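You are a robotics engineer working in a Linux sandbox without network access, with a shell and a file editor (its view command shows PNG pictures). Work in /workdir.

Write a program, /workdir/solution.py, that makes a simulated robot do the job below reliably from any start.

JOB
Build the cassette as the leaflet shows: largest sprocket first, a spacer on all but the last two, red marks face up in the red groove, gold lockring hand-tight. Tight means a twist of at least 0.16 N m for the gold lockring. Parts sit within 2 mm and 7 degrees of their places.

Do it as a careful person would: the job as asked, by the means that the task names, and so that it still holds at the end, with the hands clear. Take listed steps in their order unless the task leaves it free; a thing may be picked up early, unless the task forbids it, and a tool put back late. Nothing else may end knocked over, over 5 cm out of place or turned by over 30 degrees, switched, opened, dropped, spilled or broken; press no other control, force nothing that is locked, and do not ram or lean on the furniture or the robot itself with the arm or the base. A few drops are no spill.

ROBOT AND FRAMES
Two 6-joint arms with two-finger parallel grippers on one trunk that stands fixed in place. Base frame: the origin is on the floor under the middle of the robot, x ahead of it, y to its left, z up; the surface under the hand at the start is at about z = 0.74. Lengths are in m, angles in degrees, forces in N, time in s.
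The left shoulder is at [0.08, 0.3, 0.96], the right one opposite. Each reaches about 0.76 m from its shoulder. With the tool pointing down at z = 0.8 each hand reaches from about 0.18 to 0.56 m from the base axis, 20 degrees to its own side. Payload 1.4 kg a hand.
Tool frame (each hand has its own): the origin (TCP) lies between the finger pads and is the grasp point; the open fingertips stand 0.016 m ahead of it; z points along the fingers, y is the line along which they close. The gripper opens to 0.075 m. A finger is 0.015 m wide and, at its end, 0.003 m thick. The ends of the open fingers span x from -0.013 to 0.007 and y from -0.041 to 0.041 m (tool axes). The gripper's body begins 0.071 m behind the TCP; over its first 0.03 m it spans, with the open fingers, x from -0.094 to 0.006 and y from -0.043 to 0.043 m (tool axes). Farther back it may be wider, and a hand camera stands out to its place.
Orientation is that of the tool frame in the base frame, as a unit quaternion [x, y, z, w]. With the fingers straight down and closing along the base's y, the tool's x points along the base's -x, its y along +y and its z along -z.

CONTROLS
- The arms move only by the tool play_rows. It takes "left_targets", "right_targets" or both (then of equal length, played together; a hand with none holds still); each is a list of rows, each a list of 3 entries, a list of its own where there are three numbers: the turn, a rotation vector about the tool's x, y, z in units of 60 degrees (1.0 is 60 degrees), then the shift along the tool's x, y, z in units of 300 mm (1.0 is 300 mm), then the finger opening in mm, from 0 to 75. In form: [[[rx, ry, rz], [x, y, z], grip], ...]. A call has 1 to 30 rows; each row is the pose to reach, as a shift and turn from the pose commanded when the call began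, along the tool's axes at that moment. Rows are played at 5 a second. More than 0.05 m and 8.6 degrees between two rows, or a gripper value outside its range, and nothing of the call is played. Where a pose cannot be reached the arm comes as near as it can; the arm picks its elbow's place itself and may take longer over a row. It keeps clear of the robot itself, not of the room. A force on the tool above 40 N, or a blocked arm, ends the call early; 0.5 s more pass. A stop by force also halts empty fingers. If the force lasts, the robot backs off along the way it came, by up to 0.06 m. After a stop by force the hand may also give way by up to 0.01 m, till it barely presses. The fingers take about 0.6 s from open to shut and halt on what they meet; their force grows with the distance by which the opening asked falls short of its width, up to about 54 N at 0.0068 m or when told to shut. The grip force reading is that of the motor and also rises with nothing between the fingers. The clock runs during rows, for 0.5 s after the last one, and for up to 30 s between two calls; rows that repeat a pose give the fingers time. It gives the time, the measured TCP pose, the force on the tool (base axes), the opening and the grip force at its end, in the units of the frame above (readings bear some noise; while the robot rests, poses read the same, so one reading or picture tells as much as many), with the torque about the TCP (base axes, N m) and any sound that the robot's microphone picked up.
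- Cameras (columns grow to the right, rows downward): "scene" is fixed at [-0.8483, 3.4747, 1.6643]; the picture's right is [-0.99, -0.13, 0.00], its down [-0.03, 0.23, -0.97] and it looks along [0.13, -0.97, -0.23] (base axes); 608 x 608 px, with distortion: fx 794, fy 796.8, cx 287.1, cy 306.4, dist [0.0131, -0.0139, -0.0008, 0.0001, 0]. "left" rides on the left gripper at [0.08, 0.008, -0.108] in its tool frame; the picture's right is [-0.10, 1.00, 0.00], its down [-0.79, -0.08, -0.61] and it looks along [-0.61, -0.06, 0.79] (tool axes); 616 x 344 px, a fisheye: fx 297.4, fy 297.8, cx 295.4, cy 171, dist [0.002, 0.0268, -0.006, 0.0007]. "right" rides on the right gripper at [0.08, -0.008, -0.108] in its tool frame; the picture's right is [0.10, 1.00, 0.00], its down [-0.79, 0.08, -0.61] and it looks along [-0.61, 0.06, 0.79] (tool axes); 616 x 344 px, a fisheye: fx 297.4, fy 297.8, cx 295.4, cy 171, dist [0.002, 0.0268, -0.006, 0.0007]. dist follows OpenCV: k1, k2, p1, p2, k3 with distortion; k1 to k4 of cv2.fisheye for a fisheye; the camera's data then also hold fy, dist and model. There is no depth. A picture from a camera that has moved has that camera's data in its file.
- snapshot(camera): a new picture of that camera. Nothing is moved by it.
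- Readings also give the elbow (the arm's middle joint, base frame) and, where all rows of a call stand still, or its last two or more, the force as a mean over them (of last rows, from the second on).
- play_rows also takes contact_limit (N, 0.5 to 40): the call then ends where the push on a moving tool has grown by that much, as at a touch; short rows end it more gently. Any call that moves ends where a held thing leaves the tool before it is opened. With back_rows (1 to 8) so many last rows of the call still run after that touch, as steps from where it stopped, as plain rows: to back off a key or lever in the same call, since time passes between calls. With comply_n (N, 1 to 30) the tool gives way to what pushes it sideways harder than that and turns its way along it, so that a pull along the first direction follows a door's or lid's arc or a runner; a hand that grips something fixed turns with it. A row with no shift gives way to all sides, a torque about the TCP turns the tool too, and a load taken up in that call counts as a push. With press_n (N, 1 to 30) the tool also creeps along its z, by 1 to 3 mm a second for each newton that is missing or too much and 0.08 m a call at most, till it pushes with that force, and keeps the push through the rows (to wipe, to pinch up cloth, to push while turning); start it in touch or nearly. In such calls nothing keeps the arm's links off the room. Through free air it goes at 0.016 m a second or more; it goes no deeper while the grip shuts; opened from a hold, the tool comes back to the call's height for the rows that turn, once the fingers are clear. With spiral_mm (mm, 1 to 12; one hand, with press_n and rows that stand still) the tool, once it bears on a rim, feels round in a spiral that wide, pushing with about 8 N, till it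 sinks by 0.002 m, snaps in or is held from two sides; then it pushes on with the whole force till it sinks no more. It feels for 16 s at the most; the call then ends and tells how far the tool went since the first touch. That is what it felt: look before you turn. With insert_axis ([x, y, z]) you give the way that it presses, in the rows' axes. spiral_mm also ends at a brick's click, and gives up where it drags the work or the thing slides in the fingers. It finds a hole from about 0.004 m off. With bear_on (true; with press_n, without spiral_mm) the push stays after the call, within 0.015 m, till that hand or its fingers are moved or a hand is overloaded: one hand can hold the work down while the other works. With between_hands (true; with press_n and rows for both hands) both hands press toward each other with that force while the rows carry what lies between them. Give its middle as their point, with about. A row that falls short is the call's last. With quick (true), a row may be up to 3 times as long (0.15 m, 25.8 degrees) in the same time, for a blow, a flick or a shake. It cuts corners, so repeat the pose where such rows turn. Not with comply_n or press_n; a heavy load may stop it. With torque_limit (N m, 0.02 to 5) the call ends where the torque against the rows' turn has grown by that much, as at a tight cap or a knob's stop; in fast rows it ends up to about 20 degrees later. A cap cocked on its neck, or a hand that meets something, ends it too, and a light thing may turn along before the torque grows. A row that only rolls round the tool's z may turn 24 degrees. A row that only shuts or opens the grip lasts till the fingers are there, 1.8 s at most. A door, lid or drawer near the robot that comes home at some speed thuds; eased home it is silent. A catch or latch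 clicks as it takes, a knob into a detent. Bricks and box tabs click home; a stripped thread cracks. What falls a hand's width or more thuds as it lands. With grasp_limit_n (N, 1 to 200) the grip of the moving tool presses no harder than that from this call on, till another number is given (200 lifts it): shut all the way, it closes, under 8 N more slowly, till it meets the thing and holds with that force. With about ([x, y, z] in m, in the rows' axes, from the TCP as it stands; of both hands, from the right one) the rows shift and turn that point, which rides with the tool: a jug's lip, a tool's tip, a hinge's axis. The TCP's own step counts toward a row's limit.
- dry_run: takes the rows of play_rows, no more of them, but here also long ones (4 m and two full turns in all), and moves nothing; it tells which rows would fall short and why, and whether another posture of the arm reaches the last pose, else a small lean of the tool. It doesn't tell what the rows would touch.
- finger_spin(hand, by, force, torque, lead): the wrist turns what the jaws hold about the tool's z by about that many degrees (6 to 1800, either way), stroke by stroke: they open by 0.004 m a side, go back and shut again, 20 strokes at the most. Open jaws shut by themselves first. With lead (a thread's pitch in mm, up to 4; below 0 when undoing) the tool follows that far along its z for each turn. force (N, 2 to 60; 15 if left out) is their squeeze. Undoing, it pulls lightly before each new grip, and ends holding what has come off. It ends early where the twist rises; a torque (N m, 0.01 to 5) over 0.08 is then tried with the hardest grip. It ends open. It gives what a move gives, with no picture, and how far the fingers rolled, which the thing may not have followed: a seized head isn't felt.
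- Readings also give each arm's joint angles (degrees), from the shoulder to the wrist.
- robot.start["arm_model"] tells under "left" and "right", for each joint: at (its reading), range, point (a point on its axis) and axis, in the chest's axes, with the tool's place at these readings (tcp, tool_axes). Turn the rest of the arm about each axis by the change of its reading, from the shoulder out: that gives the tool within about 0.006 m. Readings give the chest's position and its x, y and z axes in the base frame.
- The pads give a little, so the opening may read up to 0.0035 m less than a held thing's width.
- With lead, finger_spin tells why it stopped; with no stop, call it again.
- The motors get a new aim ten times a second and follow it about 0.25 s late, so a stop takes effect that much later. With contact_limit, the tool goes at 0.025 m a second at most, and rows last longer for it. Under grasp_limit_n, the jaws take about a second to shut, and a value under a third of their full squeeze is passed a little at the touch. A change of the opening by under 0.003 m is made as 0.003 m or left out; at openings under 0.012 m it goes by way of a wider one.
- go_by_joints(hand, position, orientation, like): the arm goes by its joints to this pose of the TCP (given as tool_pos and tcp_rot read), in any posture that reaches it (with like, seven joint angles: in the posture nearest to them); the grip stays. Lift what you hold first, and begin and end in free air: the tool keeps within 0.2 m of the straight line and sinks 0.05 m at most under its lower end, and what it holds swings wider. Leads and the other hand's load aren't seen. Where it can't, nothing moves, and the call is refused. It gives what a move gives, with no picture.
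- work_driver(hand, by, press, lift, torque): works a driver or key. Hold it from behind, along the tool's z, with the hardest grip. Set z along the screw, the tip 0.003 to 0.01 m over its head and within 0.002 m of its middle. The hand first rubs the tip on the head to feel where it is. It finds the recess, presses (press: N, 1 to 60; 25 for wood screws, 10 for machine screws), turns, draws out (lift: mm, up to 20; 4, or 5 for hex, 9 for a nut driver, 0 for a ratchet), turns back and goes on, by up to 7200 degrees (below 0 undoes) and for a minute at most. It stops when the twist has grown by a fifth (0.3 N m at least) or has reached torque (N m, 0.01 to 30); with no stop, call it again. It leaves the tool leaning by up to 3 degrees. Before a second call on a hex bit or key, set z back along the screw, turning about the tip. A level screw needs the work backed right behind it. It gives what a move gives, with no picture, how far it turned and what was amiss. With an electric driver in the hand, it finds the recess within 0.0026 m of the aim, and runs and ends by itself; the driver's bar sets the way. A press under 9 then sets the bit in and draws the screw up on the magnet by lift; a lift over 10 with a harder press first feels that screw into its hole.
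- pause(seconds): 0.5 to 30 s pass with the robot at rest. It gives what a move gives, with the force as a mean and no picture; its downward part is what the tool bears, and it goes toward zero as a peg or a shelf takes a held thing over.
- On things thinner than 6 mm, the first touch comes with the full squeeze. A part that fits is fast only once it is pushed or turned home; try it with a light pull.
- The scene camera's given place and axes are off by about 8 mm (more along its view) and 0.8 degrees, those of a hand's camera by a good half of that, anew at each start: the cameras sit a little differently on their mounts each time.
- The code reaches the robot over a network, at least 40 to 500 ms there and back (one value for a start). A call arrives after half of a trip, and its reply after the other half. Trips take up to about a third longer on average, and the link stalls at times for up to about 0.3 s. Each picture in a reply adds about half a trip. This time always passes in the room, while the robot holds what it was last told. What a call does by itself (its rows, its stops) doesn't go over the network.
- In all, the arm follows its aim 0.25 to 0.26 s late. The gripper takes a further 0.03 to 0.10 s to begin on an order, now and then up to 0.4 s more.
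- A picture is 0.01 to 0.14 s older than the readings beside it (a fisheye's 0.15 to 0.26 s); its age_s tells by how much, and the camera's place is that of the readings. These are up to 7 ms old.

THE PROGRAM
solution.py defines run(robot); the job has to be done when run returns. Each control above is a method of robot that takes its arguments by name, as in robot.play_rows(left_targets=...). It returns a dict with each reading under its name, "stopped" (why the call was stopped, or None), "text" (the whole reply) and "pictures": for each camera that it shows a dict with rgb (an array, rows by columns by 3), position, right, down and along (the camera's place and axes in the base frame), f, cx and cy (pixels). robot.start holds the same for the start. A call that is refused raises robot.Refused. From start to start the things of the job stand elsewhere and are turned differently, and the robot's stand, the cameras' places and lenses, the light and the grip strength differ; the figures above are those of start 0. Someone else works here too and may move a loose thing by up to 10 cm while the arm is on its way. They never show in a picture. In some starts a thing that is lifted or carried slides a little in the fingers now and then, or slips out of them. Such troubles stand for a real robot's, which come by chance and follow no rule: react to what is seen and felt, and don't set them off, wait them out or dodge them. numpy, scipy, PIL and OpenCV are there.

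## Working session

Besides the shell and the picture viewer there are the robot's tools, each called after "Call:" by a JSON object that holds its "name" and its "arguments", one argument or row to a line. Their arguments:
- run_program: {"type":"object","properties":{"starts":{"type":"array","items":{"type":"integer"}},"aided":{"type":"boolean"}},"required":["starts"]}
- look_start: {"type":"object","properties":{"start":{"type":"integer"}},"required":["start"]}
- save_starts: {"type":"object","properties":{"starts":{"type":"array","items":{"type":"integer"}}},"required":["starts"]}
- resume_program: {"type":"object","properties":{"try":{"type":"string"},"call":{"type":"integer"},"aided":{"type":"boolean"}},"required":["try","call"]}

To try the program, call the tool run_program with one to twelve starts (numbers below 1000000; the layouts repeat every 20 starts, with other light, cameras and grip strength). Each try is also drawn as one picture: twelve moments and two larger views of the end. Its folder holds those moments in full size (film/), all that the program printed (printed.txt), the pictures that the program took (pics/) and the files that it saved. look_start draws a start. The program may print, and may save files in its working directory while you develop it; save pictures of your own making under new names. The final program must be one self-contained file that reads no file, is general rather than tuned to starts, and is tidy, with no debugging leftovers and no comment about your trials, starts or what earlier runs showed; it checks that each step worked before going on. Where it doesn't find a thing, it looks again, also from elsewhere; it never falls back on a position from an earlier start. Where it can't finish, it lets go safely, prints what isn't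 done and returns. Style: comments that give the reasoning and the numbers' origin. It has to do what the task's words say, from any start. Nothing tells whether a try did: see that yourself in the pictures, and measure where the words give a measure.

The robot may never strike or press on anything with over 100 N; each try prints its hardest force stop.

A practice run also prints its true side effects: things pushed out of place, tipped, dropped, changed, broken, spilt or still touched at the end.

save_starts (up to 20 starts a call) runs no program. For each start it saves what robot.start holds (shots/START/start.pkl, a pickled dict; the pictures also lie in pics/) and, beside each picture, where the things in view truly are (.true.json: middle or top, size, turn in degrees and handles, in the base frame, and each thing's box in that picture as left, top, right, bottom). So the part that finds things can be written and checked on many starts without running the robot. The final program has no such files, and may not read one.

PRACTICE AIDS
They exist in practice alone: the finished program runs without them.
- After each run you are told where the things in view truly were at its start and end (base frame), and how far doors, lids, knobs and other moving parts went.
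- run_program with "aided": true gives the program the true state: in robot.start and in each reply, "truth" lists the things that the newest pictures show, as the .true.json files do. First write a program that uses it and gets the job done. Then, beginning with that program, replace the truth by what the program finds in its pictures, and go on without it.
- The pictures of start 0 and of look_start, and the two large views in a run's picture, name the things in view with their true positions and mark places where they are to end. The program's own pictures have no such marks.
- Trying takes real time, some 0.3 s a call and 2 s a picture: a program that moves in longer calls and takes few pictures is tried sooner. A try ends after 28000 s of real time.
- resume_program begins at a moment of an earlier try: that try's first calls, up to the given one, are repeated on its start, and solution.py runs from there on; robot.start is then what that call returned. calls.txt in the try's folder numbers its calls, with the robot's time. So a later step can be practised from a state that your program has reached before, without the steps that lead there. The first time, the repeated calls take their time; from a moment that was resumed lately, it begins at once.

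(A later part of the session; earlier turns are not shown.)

```bash
cd /workdir; ls -la . src dev runs; wc -l src/*.py
```

```text
.:
total 48
drwxr-xr-x  9 agent agent 4096 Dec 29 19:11 .
drwxr-xr-x 22 root  root  4096 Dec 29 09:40 ..
drwxr-xr-x  3 agent agent 4096 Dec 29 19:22 dev
drwxr-xr-x  2 agent agent 4096 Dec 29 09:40 pics
drwxr-xr-x 31 agent agent 4096 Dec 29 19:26 runs
drwxr-xr-x 22 agent agent 4096 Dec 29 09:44 shots
-rw-r--r--  1 agent agent  298 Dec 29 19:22 solution.py
drwxr-xr-x  2 agent agent 4096 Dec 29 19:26 src
drwxr-xr-x  3 agent agent 4096 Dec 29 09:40 start0
drwxr-xr-x  2 agent agent 4096 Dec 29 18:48 view

dev:
total 160
drwxr-xr-x 3 agent agent  4096 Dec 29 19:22 .
drwxr-xr-x 9 agent agent  4096 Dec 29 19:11 ..
drwxr-xr-x 2 agent agent  4096 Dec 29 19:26 __pycache__
-rw-r--r-- 1 agent agent  4114 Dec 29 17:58 cal1.py
-rw-r--r-- 1 agent agent  2476 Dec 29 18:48 dbg.py
-rw-r--r-- 1 agent agent  3280 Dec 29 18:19 design.py
-rw-r--r-- 1 agent agent  1798 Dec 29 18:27 fake.py
-rw-r--r-- 1 agent agent  1149 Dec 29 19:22 fake2.py
-rw-r--r-- 1 agent agent  2912 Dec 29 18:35 fing.py
-rw-r--r-- 1 agent agent  3200 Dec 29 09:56 fit0.py
-rw-r--r-- 1 agent agent   377 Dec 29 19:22 hook.py
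-rw-r--r-- 1 agent agent  1570 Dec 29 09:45 kin.py
-rw-r--r-- 1 agent agent   447 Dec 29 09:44 lay.py
-rw-r--r-- 1 agent agent  5911 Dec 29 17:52 lib0.py
-rw-r--r-- 1 agent agent  1375 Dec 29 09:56 map0.py
-rw-r--r-- 1 agent agent  3097 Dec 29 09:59 map1.py
-rw-r--r-- 1 agent agent  2806 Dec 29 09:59 map2.py
-rw-r--r-- 1 agent agent   792 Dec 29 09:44 montage.py
-rw-r--r-- 1 agent agent  3168 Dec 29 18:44 rec.py
-rw-r--r-- 1 agent agent   557 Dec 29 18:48 see.py
-rw-r--r-- 1 agent agent 62301 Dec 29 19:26 sol.py
-rw-r--r-- 1 agent agent  3427 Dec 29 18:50 t_common.py
-rw-r--r-- 1 agent agent  1915 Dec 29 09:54 vis.py

runs:
total 124
drwxr-xr-x 31 agent agent 4096 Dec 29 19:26 .
drwxr-xr-x  9 agent agent 4096 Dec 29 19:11 ..
drwxr-xr-x  3 agent agent 4096 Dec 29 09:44 002_start1
drwxr-xr-x  4 agent agent 4096 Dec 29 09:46 003_start3
drwxr-xr-x  4 agent agent 4096 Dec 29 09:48 004_start3
drwxr-xr-x  4 agent agent 4096 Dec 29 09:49 005_start3
drwxr-xr-x  4 agent agent 4096 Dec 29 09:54 006_start13
drwxr-xr-x  4 agent agent 4096 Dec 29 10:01 007_start13
drwxr-xr-x  4 agent agent 4096 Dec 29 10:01 007_start5
drwxr-xr-x  4 agent agent 4096 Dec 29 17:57 008_start13
drwxr-xr-x  4 agent agent 4096 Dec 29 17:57 008_start5
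drwxr-xr-x  4 agent agent 4096 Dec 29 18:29 009_start20
drwxr-xr-x  4 agent agent 4096 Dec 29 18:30 009_start21
drwxr-xr-x  4 agent agent 4096 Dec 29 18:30 009_start22
drwxr-xr-x  4 agent agent 4096 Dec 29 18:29 009_start23
drwxr-xr-x  4 agent agent 4096 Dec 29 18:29 009_start24
drwxr-xr-x  4 agent agent 4096 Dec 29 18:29 009_start25
drwxr-xr-x  4 agent agent 4096 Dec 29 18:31 009_start26
drwxr-xr-x  4 agent agent 4096 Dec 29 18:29 009_start27
drwxr-xr-x  4 agent agent 4096 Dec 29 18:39 010_start22
drwxr-xr-x  4 agent agent 4096 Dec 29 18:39 010_start23
drwxr-xr-x  4 agent agent 4096 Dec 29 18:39 010_start26
drwxr-xr-x  4 agent agent 4096 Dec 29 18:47 011_start22
drwxr-xr-x  4 agent agent 4096 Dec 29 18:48 011_start23
drwxr-xr-x  4 agent agent 4096 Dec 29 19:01 012_start23
drwxr-xr-x  4 agent agent 4096 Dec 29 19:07 013_start23
drwxr-xr-x  4 agent agent 4096 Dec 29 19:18 014_start23
drwxr-xr-x  4 agent agent 4096 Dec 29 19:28 015_start20
drwxr-xr-x  4 agent agent 4096 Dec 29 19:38 015_start21
drwxr-xr-x  4 agent agent 4096 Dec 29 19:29 015_start22
drwxr-xr-x  4 agent agent 4096 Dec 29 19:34 015_start23

src:
total 96
drwxr-xr-x 2 agent agent  4096 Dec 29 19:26 .
drwxr-xr-x 9 agent agent  4096 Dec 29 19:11 ..
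-rw-r--r-- 1 agent agent  2147 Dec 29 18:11 a_base.py
-rw-r--r-- 1 agent agent   188 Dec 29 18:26 a_const.py
-rw-r--r-- 1 agent agent   618 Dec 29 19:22 a_dev.py
-rw-r--r-- 1 agent agent  9848 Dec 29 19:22 b_arm.py
-rwxr-xr-x 1 agent agent    66 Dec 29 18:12 build.sh
-rw-r--r-- 1 agent agent  5373 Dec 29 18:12 c_pic.py
-rw-r--r-- 1 agent agent  6629 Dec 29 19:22 d_fit.py
-rw-r--r-- 1 agent agent  2861 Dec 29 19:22 e_shapes.py
-rw-r--r-- 1 agent agent  8040 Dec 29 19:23 f_room.py
-rw-r--r-- 1 agent agent  9750 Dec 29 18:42 g_survey.py
-rw-r--r-- 1 agent agent 16847 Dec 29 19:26 h_job.py
   70 src/a_base.py
   10 src/a_const.py
    7 src/a_dev.py
  200 src/b_arm.py
  106 src/c_pic.py
  123 src/d_fit.py
   61 src/e_shapes.py
  142 src/f_room.py
  181 src/g_survey.py
  327 src/h_job.py
 1227 total
```

```bash
cd /workdir; cat src/a_base.py src/a_const.py src/a_dev.py src/b_arm.py src/build.sh; cat solution.py
```

```text
import cv2
import numpy as np
from scipy.optimize import least_squares
from scipy.spatial.transform import Rotation

# ---------------------------------------------------------------------------
# Poses: 4 x 4 matrices, lengths in mm, angles in degrees
# ---------------------------------------------------------------------------

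UP = np.array([0.0, 0.0, 1.0])


class Trouble(Exception):
    """A step did not work; the text says what was seen or felt."""


def unit(vector):
    vector = np.asarray(vector, float)
    return vector / np.linalg.norm(vector, axis=-1, keepdims=True)


def pose(place=(0, 0, 0), turn=(0, 0, 0)):
    """Pose from a place and a rotation vector."""
    result = np.eye(4)
    result[:3, :3] = cv2.Rodrigues(np.radians(np.asarray(turn, float)))[0]
    result[:3, 3] = place
    return result


def frame(place, z_axis, x_hint):
    """Pose with the given z axis and its x axis as near to the hint as can be."""
    z_axis = unit(z_axis)
    x_axis = unit(x_hint - z_axis * (z_axis @ x_hint))
    result = pose(place)
    result[:3, :3] = np.c_[x_axis, np.cross(z_axis, x_axis), z_axis]
    return result


def placed(where, points):
    return np.asarray(points, float) @ where[:3, :3].T + where[:3, 3]


def moved(where, shift=(0, 0, 0), turn=(0, 0, 0), about=None):
    """The pose turned about a point (its own origin if none) and shifted, in base axes."""
    about = where[:3, 3] if about is None else np.asarray(about, float)
    return pose(about + shift, turn) @ pose(-about) @ where


def difference(goal, now):
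    """Shift and rotation vector, in base axes, that take `now` to `goal`."""
    turn = Rotation.from_matrix(goal[:3, :3] @ now[:3, :3].T).as_rotvec(degrees=True)
    return np.r_[goal[:3, 3] - now[:3, 3], turn]


def level(azimuth):
    """Level unit vector(s) at an azimuth."""
    angle = np.radians(azimuth)
    return np.stack([np.cos(angle), np.sin(angle), 0 * angle], -1)


def azimuth(vector):
    return np.degrees(np.arctan2(vector[1], vector[0]))


def wrapped(angle, period=360):
    return (angle + period / 2) % period - period / 2


norm = np.linalg.norm
inverse = np.linalg.inv


TABLE_Z = 740
TIP_Z = 16
SLACK = np.array([0.15, 0.08, 0.08, 0.15, 0.15, 0.2])
PEG_RADIUS = 15.0
CAP_RADIUS = 8.0
HUB_ABOVE_PEGS = 153.5
TRIANGLE_ABOVE_PEGS = 2.5
LOCKRING_RADIUS = 19.5
DEV = {}  #D
def say(*a): DEV['r'].say(*a) if DEV else None  #D
def note(p, outline, where): DEV['r'].note('fit', outline=outline, where=where, pic=p.n) if DEV else None  #D
def truth(name):  #D
    T = getattr(DEV.get('r'), '__dict__', {}).get('truth', {}); hub = T.get('hub stand')  #D
    S = sorted([t for k, t in T.items() if hub and t.get('centre', [0, 0, 0])[2] > .875 and 'leaf' not in k], key=lambda t: t['centre'][2])  #D
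    return [(t['name'][:12], np.round(1000 * np.array(t['centre']) - [1000 * hub['centre'][0], 1000 * hub['centre'][1], 919]).tolist(), t.get('yaw'), t.get('tilt')) for t in S[-1:]]  #D


# ---------------------------------------------------------------------------
# One arm: its model, and motion that makes up for the joints' friction
# ---------------------------------------------------------------------------

# play_rows allows 50 mm and 8.6 degrees a row, and 30 rows a call.
ROW_MM, ROW_DEGREES, ROWS = 40, 6.5, 30
OPEN = 75
HAND_CENTRE = (-35, 0, -90)     # about where the hand's weight acts, tool axes


class Arm:
    """Joint angles are always in terms of the readings; `true` poses are where
    the hand really is, going by the errors that the survey has measured."""

    def __init__(self, robot, side):
        self.robot, self.side = robot, side
        self.outward = 1 if side == "left" else -1
        model = robot.start["arm_model"][side]
        limits = np.array(model["range"], float)
        self.real = limits[:, 1] > limits[:, 0]          # the list holds one dummy joint
        self.low, self.high = limits[self.real].T
        # The elbow is straight at 14 degrees; short of that the hand can still be steered.
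        self.low[2] = 19
        chest = 1000 * np.array(robot.start["chest position"])
        self.rest = np.array(model["at"], float)[self.real]
        self.points = 1000 * np.array(model["point"])[self.real] + chest
        self.axes = unit(np.array(model["axis"])[self.real])
        self.cross = np.cross(np.eye(3), self.axes[:, None])
        tool_axes = np.array(model["tool_axes"])
        self.rest_tool = frame(1000 * np.array(model["tcp"]) + chest, tool_axes[2], tool_axes[0])
        self.offset = np.zeros(6)       # true less read joint angles
        self.play = np.zeros(6)         # slack that the hand's weight takes up
        self.focal = 1.0                # true over given focal length
        self.grip = OPEN
        self.read(robot.start)
        self.given_mount = inverse(self.tool(self.joints)) @ camera_pose(robot.start["pictures"][side])
        self.mount = self.finger_mount = self.given_mount.copy()
        self.command = self.joints.copy()
        self.command_known = False

    # --- model

    def links(self, joints):
        """How each link has moved from the model's posture; takes stacks of postures."""
        angle = np.radians(joints - self.rest)[..., None, None]
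        turns = np.eye(3) + np.sin(angle) * self.cross + (1 - np.cos(angle)) * self.cross @ self.cross
        links = np.zeros(turns.shape[:-2] + (4, 4))
        links[..., :3, :3], links[..., 3, 3] = turns, 1
        links[..., :3, 3] = self.points - (turns @ self.points[:, :, None])[..., 0]
        for i in range(1, 6):
            links[..., i, :, :] = links[..., i - 1, :, :] @ links[..., i, :, :]
        return links

    def tool(self, joints):
        return self.links(joints)[..., 5, :, :] @ self.rest_tool

    def hinges(self, joints):
        """Points on the joints' axes, the axes, and the tool's pose."""
        links = self.links(joints)
        turns = links[..., :3, :3]
        points = (turns @ self.points[:, :, None])[..., 0] + links[..., :3, 3]
        return points, (turns @ self.axes[:, :, None])[..., 0], links[..., 5, :, :] @ self.rest_tool

    def jacobian(self, joints):
        points, axes, tool = self.hinges(joints)
        return np.vstack([np.radians(np.cross(axes, tool[:3, 3] - points)).T, axes.T]), tool

    def weight_side(self, joints):
        """For each joint, -1 to 1: the side of its slack on which the hand's weight lays it."""
        points, axes, tool = self.hinges(joints)
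        centre = tool[..., None, :3, :3] @ np.array(HAND_CENTRE, float) + tool[..., None, :3, 3]
        lever = (np.cross(centre - points, -UP) * axes).sum(-1)
        return np.tanh(lever / 5)

    def errors(self, joints):
        return self.offset + self.play * self.weight_side(joints)

    def true(self, joints=None):
        joints = self.joints if joints is None else joints
        return self.tool(joints + self.errors(joints))

    def solve(self, goal, seed=None, margin=1.5):
        """Joint readings that truly put the tool at the goal; None if out of reach."""
        joints = np.array(self.joints if seed is None else seed, float)
        weights = np.array([1, 1, 1, 3, 3, 3.0])          # a degree counts as 3 mm
        for _ in range(60):
            jacobian, tool = self.jacobian(joints + self.errors(joints))
            miss = difference(goal, tool) * weights
            if norm(miss) < 0.01:
                return joints
            jacobian *= weights[:, None]
            step = np.linalg.solve(jacobian.T @ jacobian + 1e-3 * norm(miss) * np.eye(6), jacobian.T @ miss)
            joints = np.clip(joints + step * min(1, 20 / abs(step).max()), self.low + margin, self.high - margin)
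        return None

    # --- readings

    def read(self, reply):
        """Take in a reply. The joints read to 0.1 degrees, a millimetre at the
        hand, so they are refined with the tool's place, which reads to 0.1 mm."""
        side = self.side
        rough = np.array(reply[side + "_joint angles"], float)[self.real]
        jacobian, tool = self.jacobian(rough)
        miss = 1000 * np.array(reply[side + "_tool_pos"]) - tool[:3, 3]
        shifts = jacobian[:3]
        self.joints = rough + shifts.T @ np.linalg.solve(shifts @ shifts.T + 2 * np.eye(3), miss)
        self.opening = 1000 * reply[side + "_opening"]
        self.force = np.array(reply[side + "_contact_force"], float)
        self.torque = np.array(reply[side + "_ft_torque"], float)

    # --- motion

    def synchronise(self):
        """Rows count from the commanded pose, which can't be read. At the start
        and after a stop, an absolute move to where the hand stands fixes it."""
        tool = self.tool(self.joints)
        like = np.zeros(len(self.real))
        like[self.real] = self.joints
        self.command, self.command_known = self.joints.copy(), True
        self.read(self.robot.go_by_joints(
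            hand=self.side, position=(tool[:3, 3] / 1000).tolist(),
            orientation=Rotation.from_matrix(tool[:3, :3]).as_quat().tolist(), like=like.tolist()))

    def play_commands(self, commands, **options):
        """Play joint commands, one to a row. Tells whether all were played."""
        for first in range(0, len(commands), ROWS):
            batch = commands[first:first + ROWS]
            steps = inverse(self.tool(self.command)) @ self.tool(np.array(batch))
            turns = Rotation.from_matrix(steps[:, :3, :3]).as_rotvec(degrees=True)
            rows = [[(turn / 60).tolist(), (step[:3, 3] / 300).tolist(), float(self.grip)]
                    for turn, step in zip(turns, steps)]
            reply = self.robot.play_rows(**{self.side + "_targets": rows}, **options)
            self.read(reply)
            self.command = batch[-1]
            if reply["stopped"]:
                self.command, self.command_known = self.joints.copy(), False
                return False
        return True

    def follow(self, path, speed=ROW_MM, rest=2, **options):
        """Command the postures in turn, at `speed` mm a row, then rest for some rows."""
        if not self.command_known:
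            self.synchronise()
        commands, here = [], self.command
        for posture in path:
            change = posture - here
            tools = self.tool(here + np.linspace(0, 1, 21)[:, None] * change)
            shift = norm(np.diff(tools[:, :3, 3], axis=0), axis=1).max()
            turn = Rotation.from_matrix(tools[1:, :3, :3] @ inverse(tools[:-1, :3, :3])).magnitude().max()
            count = int(20 * max(shift / speed, np.degrees(turn) / ROW_DEGREES * ROW_MM / max(speed, 10))) + 1
            commands += [here + change * k / count for k in range(1, count + 1)]
            here = posture
        return self.play_commands(commands + commands[-1:] * rest, **options)

    def line(self, goals):
        """Postures along straight lines through true poses; None if they leave the arm's reach."""
        start, path = self.true(self.command), [self.command]
        for goal in goals:
            way = difference(goal, start)
            count = int(max(norm(way[:3]) / 8, norm(way[3:]) / 4)) + 1
            for k in range(1, count + 1):
                path.append(self.solve(moved(start, way[:3] * k / count, way[3:] * k / count), path[-1], margin=0.7))
                if path[-1] is None:
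                    return None
            start = goal
        return path[1:]

    def slide(self, *goals, speed=8, **options):
        """Command the hand along straight lines through true poses."""
        path = self.line(goals)
        if path is None:
            raise Trouble(f"the {self.side} hand can't reach {goals[-1][:3, 3].round()}")
        if not self.follow(path, speed, **options):
            raise Trouble(f"the {self.side} hand met something at {self.true()[:3, 3].round()}")

    def led(self, goal):
        """The command for a goal, if the hand trails it as it trails its command now."""
        lag = difference(self.true(self.command), self.true())
        return moved(goal, lag[:3], lag[3:])

    def lower_to(self, goal, within, speed=5):
        """Come down on a true pose, in free air, to within so many mm.

        The joints stick and slip, so a small nudge either does nothing or jumps.
        Coming down anew with a corrected aim ends more alike each time."""
        self.slide(self.led(goal), speed=speed)
        for _ in range(4):
            if norm(difference(goal, self.true())[:3]) < within:
                break
            aim = self.led(goal)
            self.slide(moved(aim, 12 * UP), aim, speed=4)

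    def set_grip(self, opening, **options):
        self.grip = opening
        self.follow([self.command], rest=5, **options)

    def look(self):
        return Picture(self, self.robot.snapshot(camera=self.side)["pictures"][self.side])
#!/bin/bash
cd /workdir/src; cat [a-z]_*.py > /workdir/dev/sol.py
import sys;sys.path.insert(0,'/workdir/dev')
from hook import *
def job(r):
    hook(r);J=Job(r);J.calibrate();rec.freeze(r,J,'survey')
    for n in RACKED:
        a=J.add_racked(n);rec.freeze(r,J,n)
        if n!=14:J.add_spacer(a);rec.freeze(r,J,f's{n}')
def run(robot):rec.main(robot,job,2500)
```

```bash
cd /workdir; cat src/c_pic.py src/d_fit.py src/e_shapes.py src/f_room.py
```

```text
# ---------------------------------------------------------------------------
# Pictures
# ---------------------------------------------------------------------------

def camera_pose(data):
    return frame(1000 * np.array(data["position"]), data["along"], np.array(data["right"]))


class Picture:
    """A fisheye picture, with the camera's place corrected by the arm's known errors."""

    def __init__(self, arm, data):
        self.arm, self.joints = arm, arm.joints.copy()
        self.rgb = data["rgb"].astype(np.float32)
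        self.given_focal = np.array([data["f"], data["fy"]])
        self.centre = np.array([data["cx"], data["cy"]])
        self.bend = np.r_[np.array(data["dist"])[::-1], 1]
        self.read_tool = camera_pose(data) @ inverse(arm.given_mount)
        self.correct()

    def correct(self, slack=0):
        arm = self.arm
        self.focal = self.given_focal * arm.focal
        true = arm.tool(self.joints + arm.errors(self.joints) + slack)
        self.tool = true @ inverse(arm.tool(self.joints)) @ self.read_tool
        self.camera = self.tool @ arm.mount

    def project(self, points):
        """Pixels of points in the base frame (the model of cv2.fisheye)."""
        local = (points - self.camera[:3, 3]) @ self.camera[:3, :3]
        off_axis = np.maximum(norm(local[..., :2], axis=-1, keepdims=True), 1e-9)
        angle = np.arctan2(off_axis, local[..., 2:])
        return self.centre + self.focal * local[..., :2] / off_axis * angle * np.polyval(self.bend, angle ** 2)

    def rays(self, pixels):
        flat = (np.asarray(pixels, float) - self.centre) / self.focal
        angle = bent = np.maximum(norm(flat, axis=-1, keepdims=True), 1e-9)
        for _ in range(6):
            angle = bent / np.polyval(self.bend, angle ** 2)
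        return np.concatenate([flat / bent * np.sin(angle), np.cos(angle)], -1) @ self.camera[:3, :3].T

    def on_level(self, pixels, height):
        """Where the pixels' rays meet a level plane; rays that don't go down end far away."""
        rays, eye = self.rays(pixels), self.camera[:3, 3]
        return eye + rays * (eye[2] - height) / np.maximum(-rays[..., 2:], 1e-3)

    def inside(self, pixels, border=4):
        size = np.array(self.rgb.shape[1::-1])
        return ((pixels >= border) & (pixels < size - border)).all(-1)

    def sample(self, pixels, image=None):
        pixels = pixels.astype(np.float32)
        image = self.rgb if image is None else image
        return cv2.remap(image, pixels[..., 0], pixels[..., 1], cv2.INTER_CUBIC, borderMode=cv2.BORDER_REPLICATE)

    # --- coloured patches

    def redness(self):
        red, green, blue = cv2.split(self.rgb)
        return (red - np.maximum(green, blue) - abs(green - blue)) / (red + 30)

    def goldness(self):
        red, green, blue = cv2.split(self.rgb)
        return np.minimum(red - blue, 2.2 * (green - blue)) / (red + 30)

    def rims(self, mask, least):
        """Outer rims (pixels) of the mask's patches that lie wholly in the picture."""
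        found = cv2.findContours(mask.astype(np.uint8), cv2.RETR_LIST, cv2.CHAIN_APPROX_NONE)[0]
        outer = [rim[:, 0] for rim in found if len(rim) >= least and cv2.contourArea(rim, True) <= 0]
        return [rim for rim in outer if len(rim) < 600 and self.inside(rim, 2).all()]

    def red_spots(self):
        """Middle (pixel) of each small red patch, and the mean colour round it."""
        redness, spots = self.redness(), []
        for rim in self.rims(redness > 0.2, 4):
            (left, top), (right, bottom) = rim.min(0) - 2, rim.max(0) + 3
            if max(right - left, bottom - top) < 45 and redness[top:bottom, left:right].max() > 0.28:
                weight = np.clip(redness[top:bottom, left:right] - 0.08, 0, None) * self.rgb[top:bottom, left:right, 0]
                rows, columns = np.mgrid[top:bottom, left:right]
                middle = np.array([(weight * columns).sum(), (weight * rows).sum()]) / weight.sum()
                around = middle + (rim - middle) + 4 * unit(rim - middle + 1e-6)
                spots.append((middle, np.median(self.sample(around[None])[0], axis=0)))
        return spots

    def round_patches(self, image, levels, height, radius, tolerance, roundness=0.06):
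        """Middles (pixels) of patches that, laid on the level plane, are circles of about that radius."""
        found = []
        for threshold in levels:
            for rim in self.rims(image > threshold, 20):
                flat = self.on_level(rim, height)[:, :2]
                mean = flat.mean(0)
                if abs(norm(flat - mean, axis=1).mean() / radius - 1) > tolerance:
                    continue
                # An ellipse, since the camera's tilt may be known badly.
                middle, sides, angle = cv2.fitEllipse((flat - mean).astype(np.float32))
                local = (flat - mean - middle) @ pose(turn=(0, 0, angle))[:2, :2] / np.maximum(sides, 1e-3) * 2
                error = norm(local, axis=1).std()
                if error < roundness and min(sides) > (1 - 1.3 * tolerance) * max(sides):
                    found.append((error, self.project(np.r_[mean + middle, height])))
        best = []
        for _, pixel in sorted(found, key=lambda entry: entry[0]):
            if all(norm(pixel - other) > 5 for other in best):
                best.append(pixel)
        return best


# ---------------------------------------------------------------------------
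# Fitting a known outline to a picture
# ---------------------------------------------------------------------------
# An outline is an array of rows: point (3), tangent (3), direction out of the
# material (3), and shade: 1 where the material is the lighter side of the edge,
# -1 where it is the darker one, 0 where that depends on the light.

def edge(points, tangents, outward, shade):
    points = np.asarray(points, float)
    return np.c_[points, unit(tangents) + 0 * points, unit(outward) + 0 * points, np.full(len(points), shade)]


def stroke(start, end, count, outward, shade=0):
    shares = (np.arange(count) + 0.5)[:, None] / count
    return edge(start + shares * np.subtract(end, start), np.subtract(end, start), outward, shade)


def circle(radius, height, count, shade=0, hole=False, middle=(0, 0, 0)):
    angles = np.arange(count) * 360 / count
    spokes = level(angles)
    return edge(middle + radius * spokes + height * UP, level(angles + 90), -spokes if hole else spokes, shade)


def outline_in(picture, outline, where):
    """Pixels of the outline, and the edges' normals in the picture."""
    points = placed(where, outline[:, :3])
    pixels = picture.project(points)
    along = unit(picture.project(points + 0.1 * outline[:, 3:6] @ where[:3, :3].T) - pixels + 1e-9)
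    out = picture.project(points + 0.1 * outline[:, 6:9] @ where[:3, :3].T) - pixels
    normals = along[:, ::-1] * (1, -1)
    return pixels, normals * np.where((normals * out).sum(1) < 0, -1, 1)[:, None]


def edge_strengths(picture, pixels, normals, shades, span):
    """Offsets along the normals, and how sharply the colour changes at each."""
    offsets = np.arange(-span - 0.75, span + 0.76, 0.25)
    lines = pixels[:, None] + offsets[:, None] * normals[:, None]
    sideways = 0.8 * normals[:, None, ::-1] * (1, -1)
    colours = sum(picture.sample(lines + k * sideways) for k in (-1, 0, 1)) / 3
    change = colours[:, 6:] - colours[:, :-6]
    strength = norm(change, axis=2)
    return offsets[3:-3], np.where(shades[:, None] * change.sum(2) <= 0, strength, 0)


def slid(picture, outline, where, span):
    """The pose shifted across the line of sight, by up to `span` pixels, to where most edges agree."""
    pixels, normals = outline_in(picture, outline, where)
    seen = picture.inside(pixels)
    offsets, strength = edge_strengths(picture, pixels[seen], normals[seen], outline[seen, 9], 1.5 * span + 1)
    # One strong edge must not outvote many faint ones.
    votes = cv2.GaussianBlur(strength ** 2 / (strength ** 2 + 25 ** 2), (9, 1), 2.5)
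    votes -= cv2.blur(votes, (25, 1))
    steps = np.arange(-span, span + 0.1, 0.5)
    shifts = np.stack(np.meshgrid(steps, steps), -1).reshape(-1, 2)
    columns = np.round((shifts @ normals[seen].T - offsets[0]) * 4).astype(int)
    scores = votes[np.arange(seen.sum()), columns].mean(1) * (1 - 0.15 * (norm(shifts, axis=1) / span) ** 2)
    return onto_pixel(picture, where, outline[seen, :3].mean(0), shift=shifts[scores.argmax()]), scores.max()


def onto_pixel(picture, where, point, pixel=None, shift=0):
    """The pose shifted across the line of sight so that one of its points shows at that pixel."""
    point, eye = placed(where, point), picture.camera[:3, 3]
    pixel = picture.project(point) + shift if pixel is None else pixel
    return moved(where, eye + picture.rays(pixel) * norm(point - eye) - point)


class Edges:
    """The edges that a picture shows within `span` pixels of an outline."""

    def __init__(self, picture, outline, where, span):
        pixels, normals = outline_in(picture, outline, where)
        seen = picture.inside(pixels)
        self.picture, self.points, self.normals = picture, outline[seen, :3], normals[seen]
        self.pixels, self.trust = pixels[seen], np.zeros(seen.sum())
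        if not seen.any():
            return
        offsets, strength = edge_strengths(picture, self.pixels, self.normals, outline[seen, 9], span + 0.25)
        before, here, after = strength[:, :-2], strength[:, 1:-1], strength[:, 2:]
        peaks = np.where((here >= before) & (here > after), here, 0)
        pick = np.arange(len(peaks)), (np.sqrt(peaks) * np.exp(-(offsets[1:-1] / span) ** 2)).argmax(1)
        bend = np.minimum(before[pick] - 2 * here[pick] + after[pick], -1e-6)
        found = offsets[1:-1][pick[1]] + 0.25 * np.clip(0.5 * (before[pick] - after[pick]) / bend, -1, 1)
        self.pixels = self.pixels + found[:, None] * self.normals
        # Steps of under 10 grey levels are the picture's grain.
        self.trust = np.clip((peaks[pick] - 10) / 25, 0, 1)

    def misses(self, where):
        return ((self.picture.project(placed(where, self.points)) - self.pixels) * self.normals).sum(1)


def fit(views, guess, spread, start=None, spans=(3, 2, 1.5, 1.5)):
    """Pose at which outlines lie on the edges of pictures, and the share of them that does.

    `views` lists (picture, outline). `spread` tells how far the guess may be off:
    mm along and degrees about its own axes. The search begins at `start`."""
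    spread = np.asarray(spread, float)
    change = np.zeros(6) if start is None else difference(inverse(guess) @ start, np.eye(4))
    for span in spans:
        edges = [Edges(picture, outline, guess @ pose(change[:3], change[3:]), span) for picture, outline in views]
        trust = np.concatenate([found.trust for found in edges])
        if len(trust) < 8:
            return guess, 0.0

        def misses(values):
            return np.concatenate([found.misses(guess @ pose(values[:3], values[3:])) for found in edges])

        miss = misses(change)
        slopes = np.stack([misses(change + 0.01 * step) - miss for step in np.eye(6)], 1) / 0.01
        for _ in range(3):
            weights = trust / (1 + (miss / (0.4 * span)) ** 2) ** 2 / 0.5 ** 2      # an edge is good to half a pixel
            system = slopes.T @ (weights[:, None] * slopes) + np.diag(spread ** -2)
            change = change - np.linalg.solve(system, slopes.T @ (weights * miss) + change / spread ** 2)
            miss = misses(change)
    return guess @ pose(change[:3], change[3:]), np.mean((trust > 0) & (abs(miss) < 0.7))


def find(picture, outline, guess, spread, reach_pixels=12, spans=(3, 2, 1.5, 1.5)):
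    """Like `fit`, for a thing that may show some pixels away from where it is expected."""
    if picture.inside(picture.project(placed(guess, outline[:, :3]))).sum() < 8:
        return guess, 0.0
    return fit([(picture, outline)], guess, spread, slid(picture, outline, guess, reach_pixels)[0], spans)


# ---------------------------------------------------------------------------
# Outlines of the fingers and the parts, measured in close-up pictures
# ---------------------------------------------------------------------------

# The outer ridge of a shut finger on the camera's side, from its tip backward (tool axes).
RIDGE = np.array([[6.4, 1.76, 12.3], [6.9, 6.25, -14.0], [7.0, 19.1, -45.0]])


def finger_outline(opening):
    parts = []
    for side in (1, -1):
        tip, bend, root = (RIDGE + (0, opening / 2, 0)) * (1, side, 1)
        parts += [stroke(tip, bend, 12, (0, side, 0), -1), stroke(bend, root, 20, (0, side, 0), -1),
                  stroke(tip + (0, -0.4 * side, 0.7), tip + (0, -1.2 * side, 0.7), 2, (0, 0, 1), -1)]
    return np.vstack(parts)


def arc(radius, first, last, count, hole=False, shade=0, height=0):
    angles = first + (np.arange(count) + 0.5) / count * (last - first)
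    spokes = level(angles)
    return edge(radius * spokes + height * UP, level(angles + 90), -spokes if hole else spokes, shade)


def bore_outline():
    """Nine tabs and the notches between them; the wide tab with the red mark points along -x."""
    parts = [arc(TAB_RADIUS, 169, 191, 3, True, 1)]
    for middle in range(-160, 161, 40):
        first, last = max(middle - 10.5, -165.5), min(middle + 10.5, 165.5)
        parts.append(arc(NOTCH_RADIUS, first + 3, last - 3, 3, True, 1))
        if middle < 160:
            parts.append(arc(TAB_RADIUS, last + 3, last + 16, 3, True, 1))
        for angle, way in ((first, 90), (last, -90)):
            parts.append(stroke(TAB_RADIUS * level(angle), NOTCH_RADIUS * level(angle), 1, level(angle + way), 1))
    return np.vstack(parts)


TAB_RADIUS, NOTCH_RADIUS = 16.2, 17.45


def pitch_radius(teeth):
    return 12.7 / 2 / np.sin(np.pi / teeth)          # half-inch chain


def teeth_outline(teeth):
    """Tip, flanks and root of every tooth."""
    shares, heights = [0, 0.08, 0.24, 0.36, 0.5, 0.64, 0.76, 0.92], [2.5, 2.4, -0.7, -3.0, -3.9, -3.0, -0.7, 2.4]
    angles = 180 + (np.arange(teeth)[:, None] + shares).ravel() * 360 / teeth
    points = (pitch_radius(teeth) + np.tile(heights, teeth))[:, None] * level(angles)
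    tangents = np.roll(points, -1, 0) - np.roll(points, 1, 0)
    return edge(points, tangents, np.cross(tangents, UP), 0)[::2]


def hidden(picture, points, tool, opening):
    """Which points a hand's fingers hide from the camera, going by a box round each pad."""
    shares = np.array([0, 0.02, 0.05, 0.09, 0.14, 0.2, 0.3, 0.4])[:, None, None]
    x, y, z = np.moveaxis(placed(inverse(tool), points + shares * (picture.camera[:3, 3] - points)), -1, 0)
    back, out = TIP_Z - z, abs(y) - opening / 2
    thickness = np.interp(back, (0, 30, 60), (3, 6.5, 19))
    return ((back > -2) & (x < 9) & (x > -10 - 0.7 * back) & (out > -2) & (out < thickness + 2)).any(0)


# ---------------------------------------------------------------------------
# Keeping clear
# ---------------------------------------------------------------------------

# Spheres (x, y, z, radius) that cover the hand and one finger, in tool axes; from
# the given sizes and from pictures that one hand took of the other.
HAND = np.array([[-20, 20, -75, 28], [-20, -20, -75, 28], [-70, 20, -78, 30], [-70, -20, -78, 30],
                 [-44, 0, -115, 36], [-44, 0, -160, 38], [15, 0, -118, 13], [50, 0, -118, 12], [88, 0, -118, 21]], float)
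FINGER = np.array([[3, 2, 11, 5], [-3, 3, -2, 10], [-10, 5, -20, 17], [-20, 8, -44, 25], [-58, 6, -54, 20]], float)
# Spheres on the arm: link, the two joints between which it lies, how far along, radius.
LIMBS = [(1, 1, 2, 0.5, 45), (1, 1, 2, 1.0, 60), (2, 2, 3, 0.25, 60), (2, 2, 3, 0.5, 52),
         (2, 2, 3, 0.75, 45), (2, 2, 3, 1.0, 48), (3, 3, 4, 0.6, 38)]


def spheres(arm, joints, load=None):
    """Middles and radii of the spheres that cover an arm and its load, for a stack of postures."""
    points, axes, tool = arm.hinges(joints + arm.offset)
    fingers = [FINGER * (1, side, 1, 1) + (0, side * max(arm.grip, arm.opening) / 2, 0, 0) for side in (1, -1)]
    hand = np.vstack([HAND] + fingers + ([] if load is None else [load]))
    middles = [hand[:, :3] @ np.swapaxes(tool[..., :3, :3], -1, -2) + tool[..., None, :3, 3]]
    middles += [points[..., [a], :] * (1 - share) + points[..., [b], :] * share for _, a, b, share, _ in LIMBS]
    middles.append(points[..., [4], :] + 22 * axes[..., [4], :])          # the wrist's outer motor
    return np.concatenate(middles, -2), np.r_[hand[:, 3], [limb[4] for limb in LIMBS], 40]


class Room:
    """Upright boxes (pose, low corner, high corner) that the hands stay out of."""

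    def __init__(self, arms):
        self.arms = arms
        self.boxes = {"trunk": (pose(), (-200, -210, 0), (130, 210, 1100))}
        self.load = {side: None for side in arms}
        self.random = np.random.default_rng(0)

    def clearance(self, arm, joints, others=None, ignore=()):
        """Least distance of the arm from everything else, for each posture."""
        middles, radii = spheres(arm, joints, self.load[arm.side])
        least = np.inf
        for name, (where, low, high) in self.boxes.items():
            if name not in ignore:
                local = placed(inverse(where), middles)
                gaps = norm(np.maximum(0, np.maximum(np.subtract(low, local), local - high)), axis=-1) - radii
                if name == "trunk":                   # the arm's root stands on it
                    gaps = gaps[..., :-len(LIMBS) - 1]
                least = np.minimum(least, gaps.min(-1))
        if others is None:
            other = next(other for other in self.arms.values() if other is not arm)
            others = spheres(other, other.joints, self.load[other.side])
        gaps = norm(middles[..., None, :] - others[0], axis=-1) - radii[:, None] - others[1]
        return np.minimum(least, gaps.min((-1, -2)))

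    def route(self, arm, goal, margin):
        """Postures that lead to the goal through free air: straight, else by one or two random waypoints."""
        start = arm.joints
        at_start, at_goal = self.clearance(arm, np.array([start, goal]))

        def free(a, b):
            way = np.linspace(a, b, int(abs(b - a).max() / 2.5) + 3)
            # Near its ends the way may be as tight as the ends themselves are.
            need = np.minimum(at_start - 2 + 0.7 * abs(way - start).max(1), at_goal - 2 + 0.7 * abs(way - goal).max(1))
            return (self.clearance(arm, way) >= np.minimum(need, margin)).all()

        if free(start, goal):
            return [goal]
        from_start, to_goal = [], []
        for attempt in range(600):
            share = self.random.uniform(0, 1)
            spread = self.random.normal(size=6) * (4 + attempt / 15)
            via = np.clip(start + share * (goal - start) + spread, arm.low + 4, arm.high - 4)
            if self.clearance(arm, via) < margin:
                continue
            first, last = free(start, via), free(via, goal)
            if first and last:
                return [via, goal]
            if first or last:
                for known in (to_goal if first else from_start)[-5:]:
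                    if free(via, known):
                        return [via, known, goal] if first else [known, via, goal]
                (from_start if first else to_goal).append(via)
        raise Trouble(f"the {arm.side} arm finds no free way")

    def travel(self, arm, goal, margin=20, speed=ROW_MM):
        if not arm.follow(self.route(arm, goal, margin), speed, rest=3):
            raise Trouble(f"the {arm.side} hand met something on its way")


def hand_pose(place, heading, dip, roll):
    """Tool pointing along a heading and dipping below the level. At roll 0 the
    camera hangs below it; at roll 90 the camera is on its left."""
    ahead = level(heading) * np.cos(np.radians(dip)) - UP * np.sin(np.radians(dip))
    left = level(heading + 90)
    return frame(place, ahead, np.cross(left, ahead) * np.cos(np.radians(roll)) + left * np.sin(np.radians(roll)))


def reach(arm, goal, margin=4):
    """The posture, elbow up, that puts the tool at the goal; None if there is none."""
    bearing = azimuth(goal[:3, 3] - 150 * goal[:3, 2] - arm.points[0])
    ahead, left = level(bearing), level(bearing + 90)
    dip = np.degrees(np.arctan2(-goal[2, 2], goal[:3, 2] @ ahead))
    swing = np.degrees(np.arcsin(np.clip(goal[:3, 2] @ left, -1, 1)))
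    # The right arm's joints read as the mirror image of the left arm's.
    seed = np.clip([-bearing * arm.outward, 40, 90, dip - 40, 90 + swing * arm.outward, 0], arm.low + 5, arm.high - 5)
    now = arm.tool(seed)
    seed[5] = -arm.outward * np.degrees(np.arctan2(goal[:3, 0] @ now[:3, 1], goal[:3, 0] @ now[:3, 0]))
    return arm.solve(goal, np.clip(seed, arm.low + 5, arm.high - 5), margin)


def leaned(arm, tool, turn, most=30):
    """The pose turned about the fingertips, `turn` at a time, till the arm reaches it."""
    for count in range(most):
        result = moved(tool, turn=count * turn, about=placed(tool, (0, 0, TIP_Z)))
        if reach(arm, result, 2.5) is not None:
            return result
    raise Trouble(f"the {arm.side} hand can't reach {tool[:3, 3].round()}")


def watching_posture(room, arm, target, holding, busy, seed):
    """A posture from which the arm's camera looks steeply down on the target, past the spheres
    `holding` of the other arm and clear of all those, `busy`, that it will pass through.
    Found by sampling round the best so far."""
    middles, radii = holding
    mean, spread = np.array(seed, float), np.full(6, 15.0)
    for _ in range(14):
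        joints = np.clip(mean + spread * room.random.normal(size=(250, 6)), arm.low + 3, arm.high - 3)
        cameras = arm.true(joints) @ arm.mount
        sight = target - cameras[:, :3, 3]
        distance, ray = norm(sight, axis=1), unit(sight)
        right, down, along = np.einsum("ni,nij->jn", ray, cameras[:, :3, :3])
        sideways, downward = np.degrees(np.arctan2(right, along)), np.degrees(np.arcsin(down))
        # The line of sight ends short of the fingers that hold the part.
        line = target - ray[:, None] * np.array([45, 70, 95, 120, 150])[:, None]
        free = (norm(line[:, :, None] - middles, axis=3) - radii).min((1, 2))
        cost = (np.degrees(np.arccos(-ray[:, 2])) + abs(distance - 150) / 6
                # The picture spans 55 degrees to a side and 32 up; the hand's own fingers fill its lower middle.
                + 3 * np.clip(abs(sideways) - 40, 0, None) + 3 * np.clip(-downward - 17, 0, None)
                + 3 * np.clip(downward + 19 - 0.9 * abs(sideways), 0, None)
                + 2 * np.clip(10 - free, 0, None) + 2 * np.clip(22 - room.clearance(arm, joints, busy), 0, None))
        best = joints[np.argsort(cost)[:20]]
        mean, spread = best.mean(0), 1.25 * best.std(0) + 0.3
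    return best[0], cost.min()
```

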